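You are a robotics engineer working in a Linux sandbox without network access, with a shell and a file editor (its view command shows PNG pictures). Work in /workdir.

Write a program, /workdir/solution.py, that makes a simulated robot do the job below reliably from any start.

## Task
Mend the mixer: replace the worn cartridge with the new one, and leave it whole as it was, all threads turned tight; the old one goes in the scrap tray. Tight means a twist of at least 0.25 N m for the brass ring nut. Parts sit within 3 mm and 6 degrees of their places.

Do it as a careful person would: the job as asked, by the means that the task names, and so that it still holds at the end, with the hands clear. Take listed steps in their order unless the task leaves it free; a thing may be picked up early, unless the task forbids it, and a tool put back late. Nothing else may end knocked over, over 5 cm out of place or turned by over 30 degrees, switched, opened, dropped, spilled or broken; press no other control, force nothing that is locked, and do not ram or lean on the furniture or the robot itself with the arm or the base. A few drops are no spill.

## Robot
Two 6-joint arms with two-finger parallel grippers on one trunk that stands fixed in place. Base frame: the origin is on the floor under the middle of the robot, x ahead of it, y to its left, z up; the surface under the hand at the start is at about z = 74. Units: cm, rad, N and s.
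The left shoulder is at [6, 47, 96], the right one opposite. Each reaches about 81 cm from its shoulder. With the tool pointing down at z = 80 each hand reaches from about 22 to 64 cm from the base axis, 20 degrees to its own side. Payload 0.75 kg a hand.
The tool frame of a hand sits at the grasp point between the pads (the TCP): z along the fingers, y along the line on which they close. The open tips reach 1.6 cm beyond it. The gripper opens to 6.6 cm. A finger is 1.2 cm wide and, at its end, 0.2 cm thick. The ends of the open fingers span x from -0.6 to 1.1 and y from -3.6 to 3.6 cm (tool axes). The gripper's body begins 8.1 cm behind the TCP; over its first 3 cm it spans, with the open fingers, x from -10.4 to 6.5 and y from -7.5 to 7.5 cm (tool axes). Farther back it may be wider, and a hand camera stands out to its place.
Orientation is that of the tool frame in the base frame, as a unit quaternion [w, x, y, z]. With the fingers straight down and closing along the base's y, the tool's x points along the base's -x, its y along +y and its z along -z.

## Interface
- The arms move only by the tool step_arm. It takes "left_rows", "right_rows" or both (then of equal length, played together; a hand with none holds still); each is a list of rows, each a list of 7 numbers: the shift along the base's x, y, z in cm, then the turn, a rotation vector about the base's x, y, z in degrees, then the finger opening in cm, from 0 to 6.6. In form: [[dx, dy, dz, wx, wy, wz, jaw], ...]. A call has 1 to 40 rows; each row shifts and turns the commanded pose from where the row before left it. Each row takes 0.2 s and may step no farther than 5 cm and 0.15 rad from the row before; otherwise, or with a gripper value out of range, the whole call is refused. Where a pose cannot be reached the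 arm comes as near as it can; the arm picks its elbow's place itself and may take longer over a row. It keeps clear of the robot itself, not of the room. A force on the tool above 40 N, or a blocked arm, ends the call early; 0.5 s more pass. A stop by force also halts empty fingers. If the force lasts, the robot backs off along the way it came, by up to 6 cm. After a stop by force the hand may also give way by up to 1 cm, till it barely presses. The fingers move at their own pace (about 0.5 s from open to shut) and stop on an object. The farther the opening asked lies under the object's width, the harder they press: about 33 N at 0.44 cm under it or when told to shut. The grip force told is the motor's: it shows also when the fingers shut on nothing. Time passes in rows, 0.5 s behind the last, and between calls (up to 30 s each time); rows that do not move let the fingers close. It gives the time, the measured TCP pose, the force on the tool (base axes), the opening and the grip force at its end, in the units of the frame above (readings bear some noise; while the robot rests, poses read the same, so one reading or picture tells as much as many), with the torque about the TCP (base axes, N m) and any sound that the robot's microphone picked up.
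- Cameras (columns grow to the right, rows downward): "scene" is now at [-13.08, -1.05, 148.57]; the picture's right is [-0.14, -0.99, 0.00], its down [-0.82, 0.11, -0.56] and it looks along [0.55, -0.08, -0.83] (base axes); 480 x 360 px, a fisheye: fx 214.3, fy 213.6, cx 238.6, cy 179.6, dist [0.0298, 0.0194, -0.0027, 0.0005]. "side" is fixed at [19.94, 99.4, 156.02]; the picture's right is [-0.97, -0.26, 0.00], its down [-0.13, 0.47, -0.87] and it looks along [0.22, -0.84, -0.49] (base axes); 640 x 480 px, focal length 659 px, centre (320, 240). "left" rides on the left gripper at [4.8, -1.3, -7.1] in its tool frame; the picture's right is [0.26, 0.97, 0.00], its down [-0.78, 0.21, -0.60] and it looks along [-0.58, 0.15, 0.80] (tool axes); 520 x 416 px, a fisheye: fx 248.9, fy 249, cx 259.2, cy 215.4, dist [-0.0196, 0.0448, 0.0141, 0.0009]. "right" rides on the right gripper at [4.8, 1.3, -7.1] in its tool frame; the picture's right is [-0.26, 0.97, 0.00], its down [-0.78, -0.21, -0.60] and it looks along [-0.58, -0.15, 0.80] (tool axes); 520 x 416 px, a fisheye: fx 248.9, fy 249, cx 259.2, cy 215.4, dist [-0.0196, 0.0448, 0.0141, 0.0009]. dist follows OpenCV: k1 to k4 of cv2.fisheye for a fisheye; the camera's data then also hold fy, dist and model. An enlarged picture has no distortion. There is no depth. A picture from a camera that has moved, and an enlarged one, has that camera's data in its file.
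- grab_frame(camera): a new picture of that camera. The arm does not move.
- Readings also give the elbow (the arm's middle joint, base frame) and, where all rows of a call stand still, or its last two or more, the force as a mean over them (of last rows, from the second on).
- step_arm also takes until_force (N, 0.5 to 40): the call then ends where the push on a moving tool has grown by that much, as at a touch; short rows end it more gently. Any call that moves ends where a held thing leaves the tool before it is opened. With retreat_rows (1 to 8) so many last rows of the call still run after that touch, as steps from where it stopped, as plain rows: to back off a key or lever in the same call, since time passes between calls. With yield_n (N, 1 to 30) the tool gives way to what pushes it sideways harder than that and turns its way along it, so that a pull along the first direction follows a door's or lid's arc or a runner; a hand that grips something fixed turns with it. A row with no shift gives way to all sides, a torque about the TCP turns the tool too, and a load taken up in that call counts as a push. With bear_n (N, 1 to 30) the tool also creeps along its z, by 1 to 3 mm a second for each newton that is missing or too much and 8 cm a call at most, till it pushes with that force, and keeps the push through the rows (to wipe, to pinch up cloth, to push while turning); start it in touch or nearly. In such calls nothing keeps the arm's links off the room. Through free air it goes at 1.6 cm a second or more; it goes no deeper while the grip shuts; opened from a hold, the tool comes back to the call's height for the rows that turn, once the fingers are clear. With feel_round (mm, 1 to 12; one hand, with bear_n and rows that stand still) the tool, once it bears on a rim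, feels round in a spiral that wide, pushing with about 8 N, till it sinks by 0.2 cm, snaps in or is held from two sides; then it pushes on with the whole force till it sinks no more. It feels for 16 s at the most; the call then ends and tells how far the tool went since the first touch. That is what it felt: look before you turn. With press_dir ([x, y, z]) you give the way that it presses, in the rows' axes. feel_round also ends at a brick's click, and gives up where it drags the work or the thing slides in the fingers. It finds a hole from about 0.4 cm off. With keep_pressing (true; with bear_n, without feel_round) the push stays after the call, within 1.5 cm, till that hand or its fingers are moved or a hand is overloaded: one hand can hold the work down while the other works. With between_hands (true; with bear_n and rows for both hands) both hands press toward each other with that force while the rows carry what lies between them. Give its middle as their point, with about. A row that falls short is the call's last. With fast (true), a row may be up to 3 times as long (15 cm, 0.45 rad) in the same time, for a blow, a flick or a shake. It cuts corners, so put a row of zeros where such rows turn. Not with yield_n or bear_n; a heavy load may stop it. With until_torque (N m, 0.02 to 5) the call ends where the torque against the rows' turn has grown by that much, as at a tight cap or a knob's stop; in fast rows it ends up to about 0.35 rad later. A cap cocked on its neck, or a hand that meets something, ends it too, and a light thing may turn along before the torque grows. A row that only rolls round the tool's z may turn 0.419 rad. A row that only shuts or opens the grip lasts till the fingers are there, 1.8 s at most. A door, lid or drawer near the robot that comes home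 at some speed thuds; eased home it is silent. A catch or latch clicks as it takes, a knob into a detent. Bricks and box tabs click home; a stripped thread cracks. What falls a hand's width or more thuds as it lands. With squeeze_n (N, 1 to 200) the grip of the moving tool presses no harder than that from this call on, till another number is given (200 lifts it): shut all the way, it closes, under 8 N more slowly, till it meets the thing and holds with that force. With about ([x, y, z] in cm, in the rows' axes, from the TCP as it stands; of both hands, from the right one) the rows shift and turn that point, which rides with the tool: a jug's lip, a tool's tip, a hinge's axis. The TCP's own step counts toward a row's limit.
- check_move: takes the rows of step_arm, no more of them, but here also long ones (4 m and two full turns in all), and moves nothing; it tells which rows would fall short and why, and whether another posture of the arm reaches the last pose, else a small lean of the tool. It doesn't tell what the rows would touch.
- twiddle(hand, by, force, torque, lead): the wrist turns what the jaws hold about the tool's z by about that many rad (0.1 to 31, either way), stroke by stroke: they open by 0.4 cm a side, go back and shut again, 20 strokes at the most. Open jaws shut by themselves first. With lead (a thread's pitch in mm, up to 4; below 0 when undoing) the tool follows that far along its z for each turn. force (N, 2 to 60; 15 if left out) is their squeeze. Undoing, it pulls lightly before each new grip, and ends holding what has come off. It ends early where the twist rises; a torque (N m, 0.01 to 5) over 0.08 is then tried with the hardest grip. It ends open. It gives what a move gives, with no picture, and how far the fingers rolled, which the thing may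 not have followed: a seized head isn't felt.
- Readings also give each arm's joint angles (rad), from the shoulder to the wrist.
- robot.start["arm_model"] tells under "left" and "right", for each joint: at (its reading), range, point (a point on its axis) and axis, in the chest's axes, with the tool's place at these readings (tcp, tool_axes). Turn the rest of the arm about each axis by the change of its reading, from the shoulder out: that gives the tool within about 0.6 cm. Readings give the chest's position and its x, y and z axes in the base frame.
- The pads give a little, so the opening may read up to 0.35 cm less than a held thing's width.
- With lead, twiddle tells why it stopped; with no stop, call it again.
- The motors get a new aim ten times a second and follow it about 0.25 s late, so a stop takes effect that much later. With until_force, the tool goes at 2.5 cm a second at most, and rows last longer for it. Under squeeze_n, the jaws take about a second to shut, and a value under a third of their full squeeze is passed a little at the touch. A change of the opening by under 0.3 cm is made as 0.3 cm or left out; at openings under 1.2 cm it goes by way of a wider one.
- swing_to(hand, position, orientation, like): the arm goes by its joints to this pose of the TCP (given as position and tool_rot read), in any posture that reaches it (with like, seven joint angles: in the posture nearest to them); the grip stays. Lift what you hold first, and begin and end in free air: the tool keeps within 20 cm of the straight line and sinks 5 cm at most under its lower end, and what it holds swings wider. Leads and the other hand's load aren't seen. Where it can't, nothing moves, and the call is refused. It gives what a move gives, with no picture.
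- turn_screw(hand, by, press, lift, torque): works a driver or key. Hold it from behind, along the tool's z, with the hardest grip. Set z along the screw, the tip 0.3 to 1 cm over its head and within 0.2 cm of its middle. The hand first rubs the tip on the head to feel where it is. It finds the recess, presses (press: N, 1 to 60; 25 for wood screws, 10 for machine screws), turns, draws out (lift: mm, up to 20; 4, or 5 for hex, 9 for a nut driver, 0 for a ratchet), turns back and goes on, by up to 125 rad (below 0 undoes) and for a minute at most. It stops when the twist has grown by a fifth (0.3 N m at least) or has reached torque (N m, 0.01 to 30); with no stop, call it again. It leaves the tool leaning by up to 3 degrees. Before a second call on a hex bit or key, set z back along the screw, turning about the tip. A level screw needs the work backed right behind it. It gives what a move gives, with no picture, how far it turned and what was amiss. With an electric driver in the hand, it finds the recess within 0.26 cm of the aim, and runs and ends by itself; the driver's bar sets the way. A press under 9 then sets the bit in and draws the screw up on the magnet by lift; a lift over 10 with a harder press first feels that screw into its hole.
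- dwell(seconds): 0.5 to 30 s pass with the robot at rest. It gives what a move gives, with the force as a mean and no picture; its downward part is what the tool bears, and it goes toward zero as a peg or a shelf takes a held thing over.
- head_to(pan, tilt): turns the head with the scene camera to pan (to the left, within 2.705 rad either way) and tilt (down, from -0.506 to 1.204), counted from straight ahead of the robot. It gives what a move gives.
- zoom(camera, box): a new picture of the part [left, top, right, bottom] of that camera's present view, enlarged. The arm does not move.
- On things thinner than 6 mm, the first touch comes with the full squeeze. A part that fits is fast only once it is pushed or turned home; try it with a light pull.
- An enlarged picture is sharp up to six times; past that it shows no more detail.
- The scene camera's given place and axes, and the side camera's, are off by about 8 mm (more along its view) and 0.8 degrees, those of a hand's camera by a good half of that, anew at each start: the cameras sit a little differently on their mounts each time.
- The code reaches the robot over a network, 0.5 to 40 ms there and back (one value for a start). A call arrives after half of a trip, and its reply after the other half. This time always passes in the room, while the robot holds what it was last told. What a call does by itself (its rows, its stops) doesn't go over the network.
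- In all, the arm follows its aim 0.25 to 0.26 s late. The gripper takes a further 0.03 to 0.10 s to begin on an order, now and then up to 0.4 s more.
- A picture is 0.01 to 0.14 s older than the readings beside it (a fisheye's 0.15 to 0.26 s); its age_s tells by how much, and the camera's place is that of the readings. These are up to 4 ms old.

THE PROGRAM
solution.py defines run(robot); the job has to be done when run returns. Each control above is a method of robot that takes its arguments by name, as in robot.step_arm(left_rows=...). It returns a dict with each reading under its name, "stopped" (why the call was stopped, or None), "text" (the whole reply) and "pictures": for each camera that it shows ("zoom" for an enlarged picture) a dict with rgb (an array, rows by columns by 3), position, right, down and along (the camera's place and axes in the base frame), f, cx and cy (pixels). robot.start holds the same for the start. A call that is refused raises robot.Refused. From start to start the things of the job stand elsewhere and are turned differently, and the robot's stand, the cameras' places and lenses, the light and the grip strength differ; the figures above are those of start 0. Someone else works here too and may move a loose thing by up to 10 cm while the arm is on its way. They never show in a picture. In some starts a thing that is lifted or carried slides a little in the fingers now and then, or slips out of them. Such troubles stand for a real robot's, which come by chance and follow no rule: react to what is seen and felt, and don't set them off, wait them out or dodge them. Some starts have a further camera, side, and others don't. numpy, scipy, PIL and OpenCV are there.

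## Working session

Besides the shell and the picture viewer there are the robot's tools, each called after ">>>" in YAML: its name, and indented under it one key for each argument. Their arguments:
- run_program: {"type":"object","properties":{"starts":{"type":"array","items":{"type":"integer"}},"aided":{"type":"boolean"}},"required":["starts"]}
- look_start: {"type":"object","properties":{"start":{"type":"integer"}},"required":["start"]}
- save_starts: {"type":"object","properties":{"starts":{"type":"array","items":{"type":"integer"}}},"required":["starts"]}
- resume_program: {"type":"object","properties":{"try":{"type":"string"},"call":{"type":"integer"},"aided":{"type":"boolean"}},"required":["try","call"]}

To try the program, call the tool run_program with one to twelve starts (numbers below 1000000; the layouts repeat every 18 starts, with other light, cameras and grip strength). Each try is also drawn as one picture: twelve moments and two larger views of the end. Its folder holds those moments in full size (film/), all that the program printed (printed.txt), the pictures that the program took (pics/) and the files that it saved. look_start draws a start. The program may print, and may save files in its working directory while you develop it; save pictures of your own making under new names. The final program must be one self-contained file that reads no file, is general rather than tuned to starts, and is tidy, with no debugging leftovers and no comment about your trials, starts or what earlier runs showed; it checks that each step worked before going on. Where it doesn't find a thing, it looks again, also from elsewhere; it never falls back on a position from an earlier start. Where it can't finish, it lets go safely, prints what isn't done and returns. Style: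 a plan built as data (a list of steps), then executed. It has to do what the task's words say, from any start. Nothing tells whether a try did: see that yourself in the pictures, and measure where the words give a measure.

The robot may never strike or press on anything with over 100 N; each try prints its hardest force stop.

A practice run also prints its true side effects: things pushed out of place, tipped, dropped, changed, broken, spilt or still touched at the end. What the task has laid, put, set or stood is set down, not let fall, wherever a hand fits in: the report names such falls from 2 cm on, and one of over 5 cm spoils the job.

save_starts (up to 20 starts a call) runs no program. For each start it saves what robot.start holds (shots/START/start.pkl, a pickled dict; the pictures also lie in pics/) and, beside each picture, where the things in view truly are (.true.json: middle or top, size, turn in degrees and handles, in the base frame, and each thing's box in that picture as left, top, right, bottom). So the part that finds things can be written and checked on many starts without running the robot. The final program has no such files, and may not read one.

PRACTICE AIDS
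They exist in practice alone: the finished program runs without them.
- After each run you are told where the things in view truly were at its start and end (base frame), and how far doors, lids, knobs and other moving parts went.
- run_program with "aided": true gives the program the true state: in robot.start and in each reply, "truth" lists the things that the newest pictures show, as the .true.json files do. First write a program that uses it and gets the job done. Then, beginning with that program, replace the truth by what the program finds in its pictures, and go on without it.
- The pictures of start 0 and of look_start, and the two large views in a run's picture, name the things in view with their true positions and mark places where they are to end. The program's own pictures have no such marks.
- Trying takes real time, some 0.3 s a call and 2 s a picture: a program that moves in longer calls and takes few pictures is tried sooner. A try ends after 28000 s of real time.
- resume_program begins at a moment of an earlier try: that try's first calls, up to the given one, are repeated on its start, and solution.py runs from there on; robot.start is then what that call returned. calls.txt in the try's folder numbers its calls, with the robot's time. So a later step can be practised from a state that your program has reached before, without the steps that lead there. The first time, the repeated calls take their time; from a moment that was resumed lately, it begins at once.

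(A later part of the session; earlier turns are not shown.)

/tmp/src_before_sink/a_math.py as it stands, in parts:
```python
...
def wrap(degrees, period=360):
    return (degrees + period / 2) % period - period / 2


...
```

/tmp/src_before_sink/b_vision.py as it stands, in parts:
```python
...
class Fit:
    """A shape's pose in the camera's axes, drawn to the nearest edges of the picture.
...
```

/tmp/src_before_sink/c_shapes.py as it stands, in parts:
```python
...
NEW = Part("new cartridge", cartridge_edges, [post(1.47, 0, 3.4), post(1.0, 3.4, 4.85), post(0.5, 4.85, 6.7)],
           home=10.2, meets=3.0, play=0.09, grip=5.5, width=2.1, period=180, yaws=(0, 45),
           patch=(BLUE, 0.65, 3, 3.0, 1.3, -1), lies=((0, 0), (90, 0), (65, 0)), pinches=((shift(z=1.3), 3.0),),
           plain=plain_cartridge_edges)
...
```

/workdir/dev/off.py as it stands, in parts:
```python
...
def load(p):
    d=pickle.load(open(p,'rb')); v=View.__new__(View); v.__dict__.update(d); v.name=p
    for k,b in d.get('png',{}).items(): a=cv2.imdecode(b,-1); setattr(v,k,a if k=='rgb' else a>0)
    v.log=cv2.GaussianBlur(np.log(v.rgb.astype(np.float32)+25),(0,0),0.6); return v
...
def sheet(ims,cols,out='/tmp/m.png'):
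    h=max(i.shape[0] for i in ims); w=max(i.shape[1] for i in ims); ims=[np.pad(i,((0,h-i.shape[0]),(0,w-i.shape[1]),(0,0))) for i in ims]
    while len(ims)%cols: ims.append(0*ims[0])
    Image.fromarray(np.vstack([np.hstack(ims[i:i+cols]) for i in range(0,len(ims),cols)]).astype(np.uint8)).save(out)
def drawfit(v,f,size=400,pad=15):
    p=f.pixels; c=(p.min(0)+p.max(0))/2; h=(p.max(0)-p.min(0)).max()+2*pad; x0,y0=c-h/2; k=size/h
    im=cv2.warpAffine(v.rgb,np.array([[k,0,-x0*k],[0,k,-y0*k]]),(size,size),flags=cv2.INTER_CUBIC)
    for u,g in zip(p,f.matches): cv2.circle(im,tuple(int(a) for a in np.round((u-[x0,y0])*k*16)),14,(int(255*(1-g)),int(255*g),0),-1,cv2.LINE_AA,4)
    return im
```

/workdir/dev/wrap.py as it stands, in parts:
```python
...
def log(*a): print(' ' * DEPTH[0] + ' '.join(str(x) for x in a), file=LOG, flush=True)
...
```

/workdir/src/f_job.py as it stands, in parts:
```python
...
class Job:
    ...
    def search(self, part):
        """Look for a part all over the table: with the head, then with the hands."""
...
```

```bash
cd /workdir; python3 - <<'E'
exec(open('/workdir/dev/off.py').read())
ims=[]
for n in (384,390):
    v=load(f'runs/047_start225/v{n}.pkl'); who,g,c,p=v.asked[0]; f=Fit(v,p,g,c,NEW.shape); ims.append(drawfit(v,f,620,10))
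sheet(ims,2)
E
```

```text
(no output)
```

View /tmp/m.png

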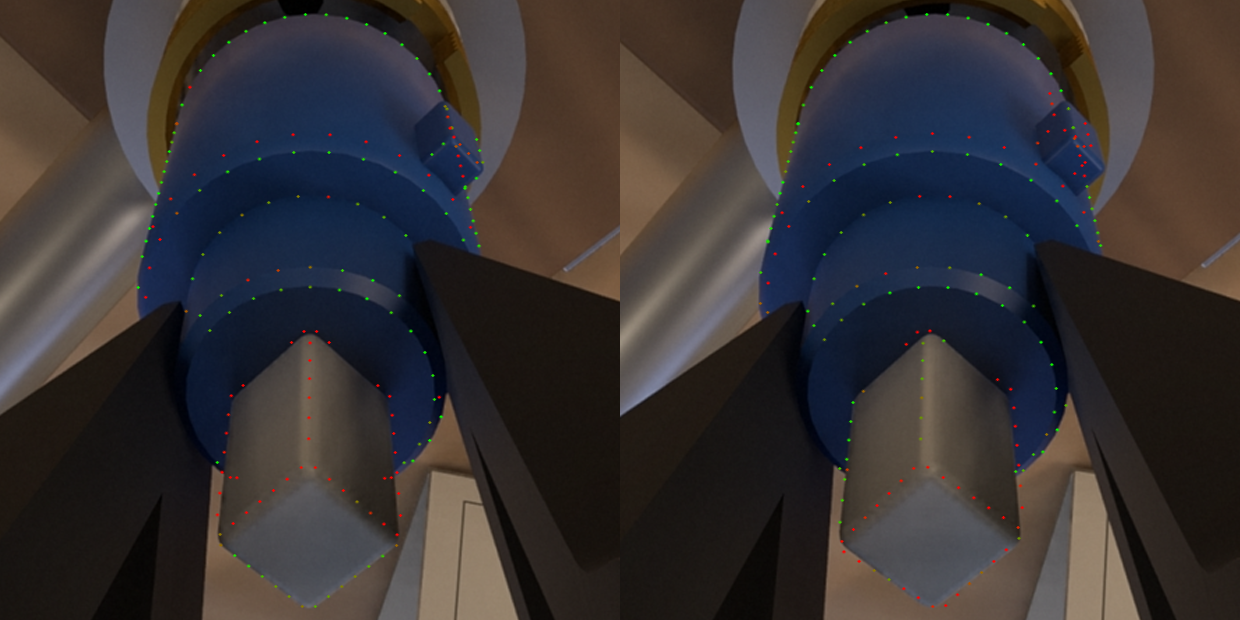

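```bash
cd /workdir; cat > dev/holds.py <<'E'
exec(open('/workdir/dev/off.py').read())
import re,os
def holds(pattern,name='new cartridge',high=True):
    out=[]
    for f in sorted(sum((glob.glob('/workdir/runs/'+p+'/log.txt') for p in pattern.split()),[])):
        L=open(f).read().split('\n'); d=os.path.dirname(f)
        src=f if '= mixer' in open(f).read() else '/workdir/runs/045_'+d.split('_')[-1]+'/log.txt'
        my=float(re.search(r'= mixer.*?yaw (\S+)',open(src).read()).group(1))
        for i,l in enumerate(L):
            m=re.search(r'= hold '+name+r' .*?yaw (\S+) at \[(.*?)\].*?yaw (\S+) <true#(\d+).*?foot (\S+) yaw (\S+) tilt (\d+)',l)
            if m and (float(m.group(5))>86)==high:
                v=re.search(r'fit v(\d+)',L[i-1]).group(1)
                if v==m.group(4) and os.path.exists(f'{d}/v{v}.pkl'): out.append(dict(p=f'{d}/v{v}.pkl',hold=float(m.group(1)),true=float(m.group(6))+my+35,got=float(m.group(3)),tilt=int(m.group(7))))
    return out
if __name__=='__main__':
    H=holds('038_* 039_* 044_* 045_* 047_*'); print(len(H)); by={}
    for h in H: by.setdefault((h['p'].split('/')[-2],int(wrap(h['hold'],180)//12)),[]).append(h)
    for k,hs in sorted(by.items(),key=lambda x:wrap(x[1][0]['hold'],180)): print(k[0][:3]+k[0][9:],int(wrap(hs[0]['hold'],180)),[round(wrap(h['got']-h['true'],180)) for h in hs][:14],end=' | ')
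E
python3 dev/holds.py
```

```text
139
045219 -89 [-1, 0] | 0384 -75 [-1, 0, 0, 0] | 045220 -72 [0] | 045220 -71 [0] | 0384 -71 [0, 0] | 039112 -71 [0, 0, 0] | 0442 -70 [0, 0] | 039109 -48 [3, 3] | 045227 -47 [2, 2] | 039109 -46 [2, 4, 0, 4, 4, 4, 2, 0, 1, 2, 3, 3] | 03811 -46 [2, 4, 1, 2] | 045217 -44 [1, 1] | 0381 -44 [0, 0, 0, 0] | 0448 -33 [0, 2, 2] | 0388 -29 [0, 1, 0, 0] | 045224 -15 [0, 0] | 039116 -13 [-1, -1, -2] | 039116 -12 [-2, -2] | 039114 -11 [0, 0] | 045223 -7 [0, 0] | 039115 -5 [-3, -2, -1, -2, -2] | 0386 -1 [-1, -1] | 045218 2 [-1, 2, 0, 1] | 039118 5 [0, 0] | 045226 6 [-1, 0] | 045222 11 [1, 0] | 045222 14 [-1, 0, -1, 0] | 045216 29 [1, 1, 0] | 0382 30 [0, 0] | 0380 32 [1, 1] | 045225 41 [4, 4] | 047225 56 [5, 0, 6, -1, 5, -1, 6, -1, -1, 0, 0, 0, 0, 5] | 045222 56 [0, 0, 0, -2, 0, 0, -1] | 0383 59 [0, 0] | 0389 60 [0, 0] | 047225 62 [0, 0, -2, 0] | 045222 65 [0, -2, 0] | 045221 77 [-3, -4, 0, 0, 0, -2, -3] | 0385 80 [-2, -2] | 
```

```bash
cd /workdir && ls && wc -l src/*.py && cat build.sh
```

```text
__pycache__
build.sh
dev
mont.py
pics
runs
shots
solution.py
src
start0
  139 src/a_math.py
  289 src/b_vision.py
  230 src/c_shapes.py
  162 src/cc_find.py
  388 src/d_arm.py
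  252 src/e_bench.py
  606 src/f_job.py
 2066 total
#!/bin/bash
cd /workdir; cat src/*.py "$@" > solution.py; python3 -m py_compile solution.py
```

```bash
cd /workdir && cat src/a_math.py src/b_vision.py
```

```text
import heapq
from dataclasses import dataclass, replace
from functools import lru_cache, partial
from itertools import product

import cv2
import numpy as np
from scipy.spatial.transform import Rotation

inv, norm = np.linalg.inv, np.linalg.norm
UP = np.array([0.0, 0.0, 1.0])
RNG = np.random.default_rng(0)


class Trouble(Exception):
    """A step did not work."""


# ---------------------------------------------------------------- geometry

def unit(v):
    return v / (norm(v, axis=-1, keepdims=True) + 1e-12)


def frame(rot=np.eye(3), at=(0, 0, 0)):
    pose = np.eye(4)
    pose[:3, :3], pose[:3, 3] = rot, at
    return pose


def turn(vector):
    return Rotation.from_rotvec(vector).as_matrix()


def turn_of(rot):
    return Rotation.from_matrix(rot).as_rotvec()


def twist(step):
    return frame(turn(step[3:]), step[:3])


def untwist(pose):
    return np.r_[pose[:3, 3], turn_of(pose[:3, :3])]


def shift(x=0.0, y=0.0, z=0.0):
    return frame(at=(x, y, z))


def spin(degrees):
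    return frame(turn(UP * np.radians(degrees)))


def apply(pose, points):
    return np.asarray(points, float) @ pose[:3, :3].T + pose[:3, 3]


def adjoint(pose):
    rot, both = pose[:3, :3], np.zeros((6, 6))
    both[:3, :3] = both[3:, 3:] = rot
    both[:3, 3:] = np.cross(pose[:3, 3], rot.T).T
    return both


def spread(cm, degrees):
    """Covariance of a pose from its deviations along and about three axes."""
    return np.diag(np.r_[np.ones(3) * cm, np.radians(np.ones(3) * degrees)] ** 2)


def carry(cov, pose):
    return adjoint(pose) @ cov @ adjoint(pose).T


def squared_up(axes):
    u, _, v = np.linalg.svd(np.array(axes, float).T)
    return u @ v


def heading(pose):
    return np.degrees(np.arctan2(pose[..., 1, 0], pose[..., 0, 0]))


def lean(pose):
    return np.degrees(np.arccos(np.clip(pose[..., 2, 2], -1, 1)))


def wrap(degrees, period=360):
    return (degrees + period / 2) % period - period / 2


def upright(at, yaw=0.0):
    return shift(*at) @ spin(yaw)


def pitch(degrees):
    return frame(turn([0, np.radians(degrees), 0]))


def bank(degrees):
    return frame(turn([np.radians(degrees), 0, 0]))


def apart(one, other):
    """The distance and the angle between two poses."""
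    step = untwist(inv(one) @ other)
    return norm(step[:3]), np.degrees(norm(step[3:]))


def square(middle, half):
    return middle + half * np.array([[x, y, 0] for x in (-1, 1) for y in (-1, 0, 1)])


def between(poses, cm):
    """Poses along the straight lines through the given ones, without the first."""
    for last, pose in zip(poses, poses[1:]):
        step, swing = pose[:3, 3] - last[:3, 3], turn_of(pose[:3, :3] @ last[:3, :3].T)
        count = int(max(norm(step) / cm, norm(swing) / 0.13)) + 1
        for part in np.arange(1, count + 1) / count:
            yield frame(turn(swing * part) @ last[:3, :3], last[:3, 3] + step * part)


def cheapest_way(cost, first, last):
    """The cells of a grid from first to last, going on to the next column, up or down; None if all ways are barred."""
    queue, done = [(0.0, [first])], set()
    while queue:
        total, way = heapq.heappop(queue)
        if way[-1] == last:
            return way
        if way[-1] not in done:
            done.add(way[-1])
            for on, up in ((1, 0), (1, 1), (1, -1), (0, 1), (0, -1)):
                cell = way[-1][0] + on, way[-1][1] + up
                if cell[0] <= last[0] and cost(*cell) < np.inf:
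                    heapq.heappush(queue, (total + np.hypot(on, up) * cost(*cell), way + [cell]))
    return None


DOWN = frame(np.diag([-1.0, 1.0, -1.0]))     # the tool pointing down, its camera looking along x


# ---------------------------------------------------------------- pictures

class View:
    """A picture with its lens; points are in the camera's own axes."""

    def __init__(self, picture):
        self.rgb = picture["rgb"]
        self.size = np.array(self.rgb.shape[1::-1])
        self.focal = np.array([picture["f"], picture.get("fy", picture["f"])], float)
        self.centre = np.array([picture["cx"], picture["cy"]]) - 0.5
        self.dist = picture["dist"] if picture.get("model") == "fisheye" else None
        self.told = frame(squared_up([picture[k] for k in ("right", "down", "along")]), picture["position"])
        self.pose = self.told
        self.log = cv2.GaussianBlur(np.log(self.rgb.astype(np.float32) + 25), (0, 0), 0.6)
        self.rim = np.zeros(self.rgb.shape[:2], bool)
        if self.dist is not None:
            black = cv2.erode((self.rgb.max(2) < 8).astype(np.uint8), np.ones((5, 5)))
            rows, cols = np.indices(black.shape)
            black[np.hypot(cols - self.centre[0], rows - self.centre[1]) < 0.45 * self.size[0]] = 0
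            self.rim = cv2.dilate(black, np.ones((15, 15))) > 0
        self.hidden = self.rim

    def bend(self, angle):
        return angle * np.polyval(np.r_[self.dist[::-1], 1], angle * angle)

    def pixels(self, points):
        if self.dist is None:
            return self.centre + self.focal * points[..., :2] / np.maximum(points[..., 2:], 1e-2)
        off = norm(points[..., :2], axis=-1, keepdims=True) + 1e-9
        angle = np.minimum(np.arctan2(off, points[..., 2:]), 1.6)
        return self.centre + self.focal * points[..., :2] / off * self.bend(angle)

    def rays(self, pixels):
        flat = (np.asarray(pixels, float) - self.centre) / self.focal
        if self.dist is None:
            return unit(np.concatenate([flat, np.ones_like(flat[..., :1])], -1))
        off, angles = norm(flat, axis=-1, keepdims=True) + 1e-9, np.linspace(0, 1.6, 800)
        angle = np.interp(off, np.maximum.accumulate(self.bend(angles)), angles)
        return np.concatenate([flat / off * np.sin(angle), np.cos(angle)], -1)

    def project(self, points):
        return self.pixels(apply(inv(self.pose), points))

    def on_plane(self, pixels, z):
        rays, eye = self.rays(pixels) @ self.pose[:3, :3].T, self.pose[:3, 3]
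        return eye + rays * (z - eye[2]) / np.minimum(rays[..., 2:], -1e-3)

    def shows(self, pixels):
        inside = ((pixels > 2) & (pixels < self.size - 3)).all(-1)
        at = np.clip(np.round(pixels), 0, self.size - 1).astype(int)
        return inside & ~self.hidden[at[..., 1], at[..., 0]]

    def sample(self, image, pixels):
        pixels = pixels.astype(np.float32)
        return cv2.remap(image, pixels[..., 0], pixels[..., 1], cv2.INTER_LINEAR, borderMode=cv2.BORDER_REPLICATE)

    def box(self, points, least):
        """A square of the picture round these points, at least so many pixels wide."""
        pixels = self.project(points) + 0.5
        half = np.clip(np.ptp(pixels, axis=0).max() / 2, least / 2, self.size.min() / 2)
        middle = np.clip((pixels.min(0) + pixels.max(0)) / 2, half, self.size - half)
        return [int(edge) for edge in (*middle - half, *middle + half)]

    def hide_part(self, part, pose):
        for points in part.skin(0.15):
            self.hide(apply(inv(self.pose) @ pose, points), 2)

    def hide(self, points, margin):
        """Leave out the convex outline of these points (camera's axes) from now on."""
        hull = cv2.convexHull(np.clip(self.pixels(points), -3000, 3000).round().astype(np.int32))
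        mask = cv2.fillConvexPoly(np.zeros(self.hidden.shape, np.uint8), hull, 1)
        self.hidden = self.hidden | (cv2.polylines(mask, [hull], True, 1, 2 * margin) > 0)


# ---------------------------------------------------------------- fitting outlines
# A shape is a function of the eye's place. It gives its visible edges as (points, directions, kind).
# Each edge runs counter-clockwise round its inside as the eye sees it; kind tells what the inside is.

def line(a, b, count):
    a, b = np.array(a, float), np.array(b, float)
    return a + (b - a) * (np.arange(count)[:, None] + 0.5) / count, np.tile(unit(b - a), (count, 1))


def arc(radius, z, middle, half, count):
    angle = middle + half * (2 * (np.arange(count) + 0.5) / count - 1)
    cos, sin = np.cos(angle), np.sin(angle)
    return np.c_[radius * cos, radius * sin, np.full(count, z)], np.c_[-sin, cos, 0 * cos]


def flanks(a, b, radius, eye, count):
    """The two outlines of a round bar from a to b."""
    a, b = np.array(a, float), np.array(b, float)
    along = unit(b - a)
    toward = eye - a - along * ((eye - a) @ along)
    cos = min(radius / norm(toward), 1.0)
    mid, side = radius * cos * unit(toward), radius * np.sqrt(1 - cos ** 2) * np.cross(along, unit(toward))
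    return [line(a + mid + side, b + mid + side, count), line(b + mid - side, a + mid - side, count)]


def behind_bar(points, eye, a, b, radius):
    a, b = np.array(a, float), np.array(b, float)
    along, start, way = unit(b - a), points - a, eye - points
    z, dz = start @ along, way @ along + 1e-9
    start, way = start - np.outer(z, along), way - np.outer(dz, along)
    aa, bb = (way * way).sum(1) + 1e-12, (start * way).sum(1)
    disc = bb * bb - aa * ((start * start).sum(1) - radius ** 2)
    root, ends = np.sqrt(np.maximum(disc, 0)), np.sort([-z / dz, (norm(b - a) - z) / dz], axis=0)
    first = np.maximum(np.maximum((-bb - root) / aa, ends[0]), 0)
    return (disc > 0) & (np.minimum(np.minimum((root - bb) / aa, ends[1]), 1) > first)


def unhidden(edges, eye, bars):
    left = []
    for points, directions, kind in edges:
        free = np.ones(len(points), bool)
        for bar in bars:
            free &= ~behind_bar(points, eye, *bar)
        left.append((points[free], directions[free], kind))
    return left


KINDS = {"dark": (0.33, 0.33, 0.33), "light": (-0.33, -0.33, -0.33), "blue": (0.6, 0.0, -0.6),
         "red": (-0.8, 0.8, 0.0), "brass": (-0.4, -0.5, 0.9), "grey": (0.9, 0.0, -0.9)}


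def edge_strength(slopes, kind):
    if kind == "any":
        return norm(slopes, axis=-1) / 1.73
    return np.maximum(slopes @ np.array(KINDS[kind], np.float32), 0)


def pixel_rates(view, pose, points):
    """Pixels of points, and how they move with a twist of the pose."""
    pixels, rates = view.pixels(apply(pose, points)), np.empty((len(points), 2, 6))
    for k, axis in enumerate(np.eye(3) * 1e-4):
        rates[:, :, k] = view.pixels(apply(pose, points + axis)) - pixels
        rates[:, :, k + 3] = view.pixels(apply(pose, points + np.cross(axis, points))) - pixels
    return pixels, rates * 1e4


class Probe:
    """The edge strengths across a shape's outline, up to some pixels to each side."""

    def __init__(self, view, pose, shape, reach):
        edges = [edge for edge in shape(inv(pose)[:3, 3]) if len(edge[0])]
        points, directions = (np.vstack([edge[k] for edge in edges] + [np.zeros((1, 3))]) for k in (0, 1))
        kinds = np.array([kind for some, _, kind in edges for _ in some] + [""])
        pixels, rates = pixel_rates(view, pose, points)
        along = unit(np.einsum("nij,nj->ni", rates[:, :, :3], directions))
        across = np.c_[-along[:, 1], along[:, 0]]
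        steps = np.arange(-reach - 1, reach + 1.01, 0.5)
        spots = pixels[:, None] + steps[:, None] * across[:, None]
        colours = sum(view.sample(view.log, spots + k * along[:, None]) for k in range(-2, 3)) / 5
        slopes = colours[:, 2:] - colours[:, :-2]
        strength = np.zeros(slopes.shape[:2])
        for kind in set(kinds) - {""}:
            strength[kinds == kind] = edge_strength(slopes[kinds == kind], kind)
        strength *= view.shows(spots[:, 1:-1])
        seen = view.shows(pixels) & (kinds != "")
        self.pixels, self.across, self.steps = pixels[seen], across[seen], steps[1:-1]
        self.rates, self.strength = np.einsum("ni,nik->nk", across, rates)[seen], strength[seen]
        self.peaks, mid = np.zeros_like(self.strength), self.strength[:, 1:-1]
        self.peaks[:, 1:-1] = mid * (mid >= self.strength[:, :-2]) * (mid > self.strength[:, 2:])
        self.count = int(seen.sum())


CLEAR = 0.28        # a thing is there if this share of its outline lies on edges


def clearness(strength, level=0.04):
    return strength ** 2 / (strength ** 2 + level ** 2)


def likely_poses(view, guess, cov, shape):
    """A few poses near the guess at which many edges of the picture lie on the outline."""
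    probe = Probe(view, guess, shape, 1)
    if probe.count < 8:
        return [guess]
    play = np.sqrt(np.einsum("ni,ij,nj->n", probe.rates, cov, probe.rates))
    probe = Probe(view, guess, shape, np.clip(np.ceil(3 * np.percentile(play, 90)), 4, 70))
    values, vectors = np.linalg.eigh(cov)
    scale = vectors * np.sqrt(np.maximum(values, 0))
    rates, clear, rows = probe.rates @ scale, clearness(probe.peaks), np.arange(probe.count)
    metric = rates.T @ rates / probe.count + 1e-9 * np.eye(6)
    trials, width = np.vstack([np.zeros(6), 1.2 * RNG.normal(size=(2500, 6))]), max(0.3 * np.median(play), 1.0)
    while True:
        half = int(6 * width)
        padded, merit = np.pad(clear, ((0, 0), (half, half))), np.zeros_like(clear)
        for k in range(2 * half + 1):
            merit = np.maximum(merit, padded[:, k:k + clear.shape[1]] * np.exp(-(k - half) ** 2 / (8 * width ** 2)))
        merit[:, [0, -1]] = 0
        stride = 1.5 * np.linalg.cholesky(inv(6 * metric / width ** 2 + 4 * np.eye(6)))
        for _ in range(4):
            at = np.clip(np.round((trials @ rates.T - probe.steps[0]) * 2).astype(int), 0, clear.shape[1] - 1)
            ranked = trials[np.argsort(0.5 * (trials ** 2).sum(1) - merit[rows, at].sum(1))[:400]]
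            apart, free, best = ranked @ np.linalg.cholesky(metric), np.ones(len(ranked), bool), []
            while free.any() and len(best) < 20:
                best.append(np.argmax(free))
                free &= norm(apart - apart[best[-1]], axis=1) > width
            best = ranked[best]
            trials = np.vstack([best, np.repeat(best, 40, 0) + RNG.normal(size=(40 * len(best), 6)) @ stride.T])
        if width <= 1.0:
            return [guess @ twist(scale @ trial) for trial in best[:4]]
        width = max(width / 2, 1.0)


class Fit:
    """A shape's pose in the camera's axes, drawn to the nearest edges of the picture.

    share tells how much of its outline lies on edges; whole is high only if that holds in all directions.
    """

    def __init__(self, view, pose, guess, cov, shape):
        self.pose, self.info, self.score, self.share, self.count = pose, np.zeros((6, 6)), 0.0, 0.0, 0
        self.cov, self.whole = cov, 0.0
        prior = inv(cov)
        for reach in (3, 2, 2, 1.5):
            probe = Probe(view, self.pose, shape, 3)
            if probe.count < 6:
                return
            merit = clearness(probe.peaks, 0.06) * np.exp(-(probe.steps / reach) ** 2)
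            rows, at = np.arange(probe.count), np.clip(merit.argmax(1), 1, len(probe.steps) - 2)
            a, b, c = (probe.strength[rows, at + k] for k in (-1, 0, 1))
            offsets = probe.steps[at] + np.clip(0.25 * (a - c) / np.minimum(a - 2 * b + c, -1e-9), -0.3, 0.3)
            clear = (merit.max(1) > 0.02) * clearness(b)
            strayed, step = untwist(inv(guess) @ self.pose), np.zeros(6)
            for _ in range(5):
                misses = offsets - probe.rates @ step
                weighted = probe.rates.T * clear / (1 + (misses / (0.3 * reach)) ** 2) ** 2 / 0.8 ** 2
                step = np.linalg.solve(weighted @ probe.rates + prior, weighted @ offsets - prior @ strayed)
            self.pose = self.pose @ twist(step)
        self.info, self.count = weighted @ probe.rates, probe.count
        self.cov = inv(self.info + prior)
        self.pixels, self.matches = probe.pixels, clear * np.exp(-0.5 * (misses / 0.6) ** 2)
        strayed = untwist(inv(guess) @ self.pose)
        self.score, self.share = self.matches.sum() - 0.5 * strayed @ prior @ strayed, self.matches.mean()
        ways = np.arctan2(*probe.across.T)[:, None] - np.arange(6) * np.pi / 6
        weights = np.cos(ways) ** 8
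        self.whole = np.exp(np.log((self.matches @ weights + 0.2) / (weights.sum(0) + 2)).mean())


def fit(view, guess, cov, shape):
    fits = [Fit(view, pose, guess, cov, shape) for pose in likely_poses(view, guess, cov, shape)]
    return max(fits, key=lambda one: one.score)


def best_fit(view, guesses, cov, shape):
    return max((fit(view, guess, cov, shape) for guess in guesses), key=lambda one: one.score)


class EdgeMaps:
    """For eight directions, where a picture has an edge that runs across them; for matching outlines roughly."""

    def __init__(self, view, slack, reach):
        slopes = np.stack(np.gradient(cv2.GaussianBlur(view.log, (0, 0), 1.0), axis=(1, 0)), -1)
        whole, self.view, self.reach, self.maps = norm(slopes, axis=(2, 3)) + 1e-9, view, reach, []
        for angle in np.arange(8) * np.pi / 8:
            across = norm(slopes @ [np.cos(angle), np.sin(angle)], axis=-1)
            clear = (clearness(across, 0.035) * (across / whole) ** 8 * ~view.hidden).astype(np.float32)
            clear = cv2.GaussianBlur(cv2.dilate(clear, np.ones((slack, slack))), (0, 0), slack / 3)
            self.maps.append(np.pad(clear, reach))

    def match(self, pose, shape):
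        """How well a shape's outline matches when slid across the picture, and its pose where it does best."""
        view, size = self.view, 2 * self.reach + 1
        points, directions = (np.vstack([edge[k] for edge in shape(inv(pose)[:3, 3])]) for k in (0, 1))
        pixels = view.pixels(apply(pose, points))
        along = view.pixels(apply(pose, points + 0.01 * directions)) - pixels
        ways = np.round(np.arctan2(along[:, 0], -along[:, 1]) * 8 / np.pi).astype(int) % 8
        total = np.zeros((size, size), np.float32)
        for (x, y), way in zip(np.clip(pixels.round(), 0, view.size - 1).astype(int), ways):
            total += self.maps[way][y:y + size, x:x + size]
        slide = np.array(np.unravel_index(total.argmax(), total.shape))[::-1] - self.reach
        ray = view.rays(view.pixels(pose[:3, 3]) + slide)
        return total.max() / len(points), frame(pose[:3, :3], ray * pose[2, 3] / ray[2])


def pinned(view, guess, cov, points, pixels, slack):
    """The guess and its covariance, given that these points show at these pixels."""
    pose = guess
    for _ in range(5):
        seen, rates = pixel_rates(view, pose, points)
        rates = rates.reshape(-1, 6) / slack
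        narrowed = inv(inv(cov) + rates.T @ rates)
        pull = rates.T @ (pixels - seen).ravel() / slack - inv(cov) @ untwist(inv(guess) @ pose)
        pose = pose @ twist(narrowed @ pull)
    return pose, narrowed
```

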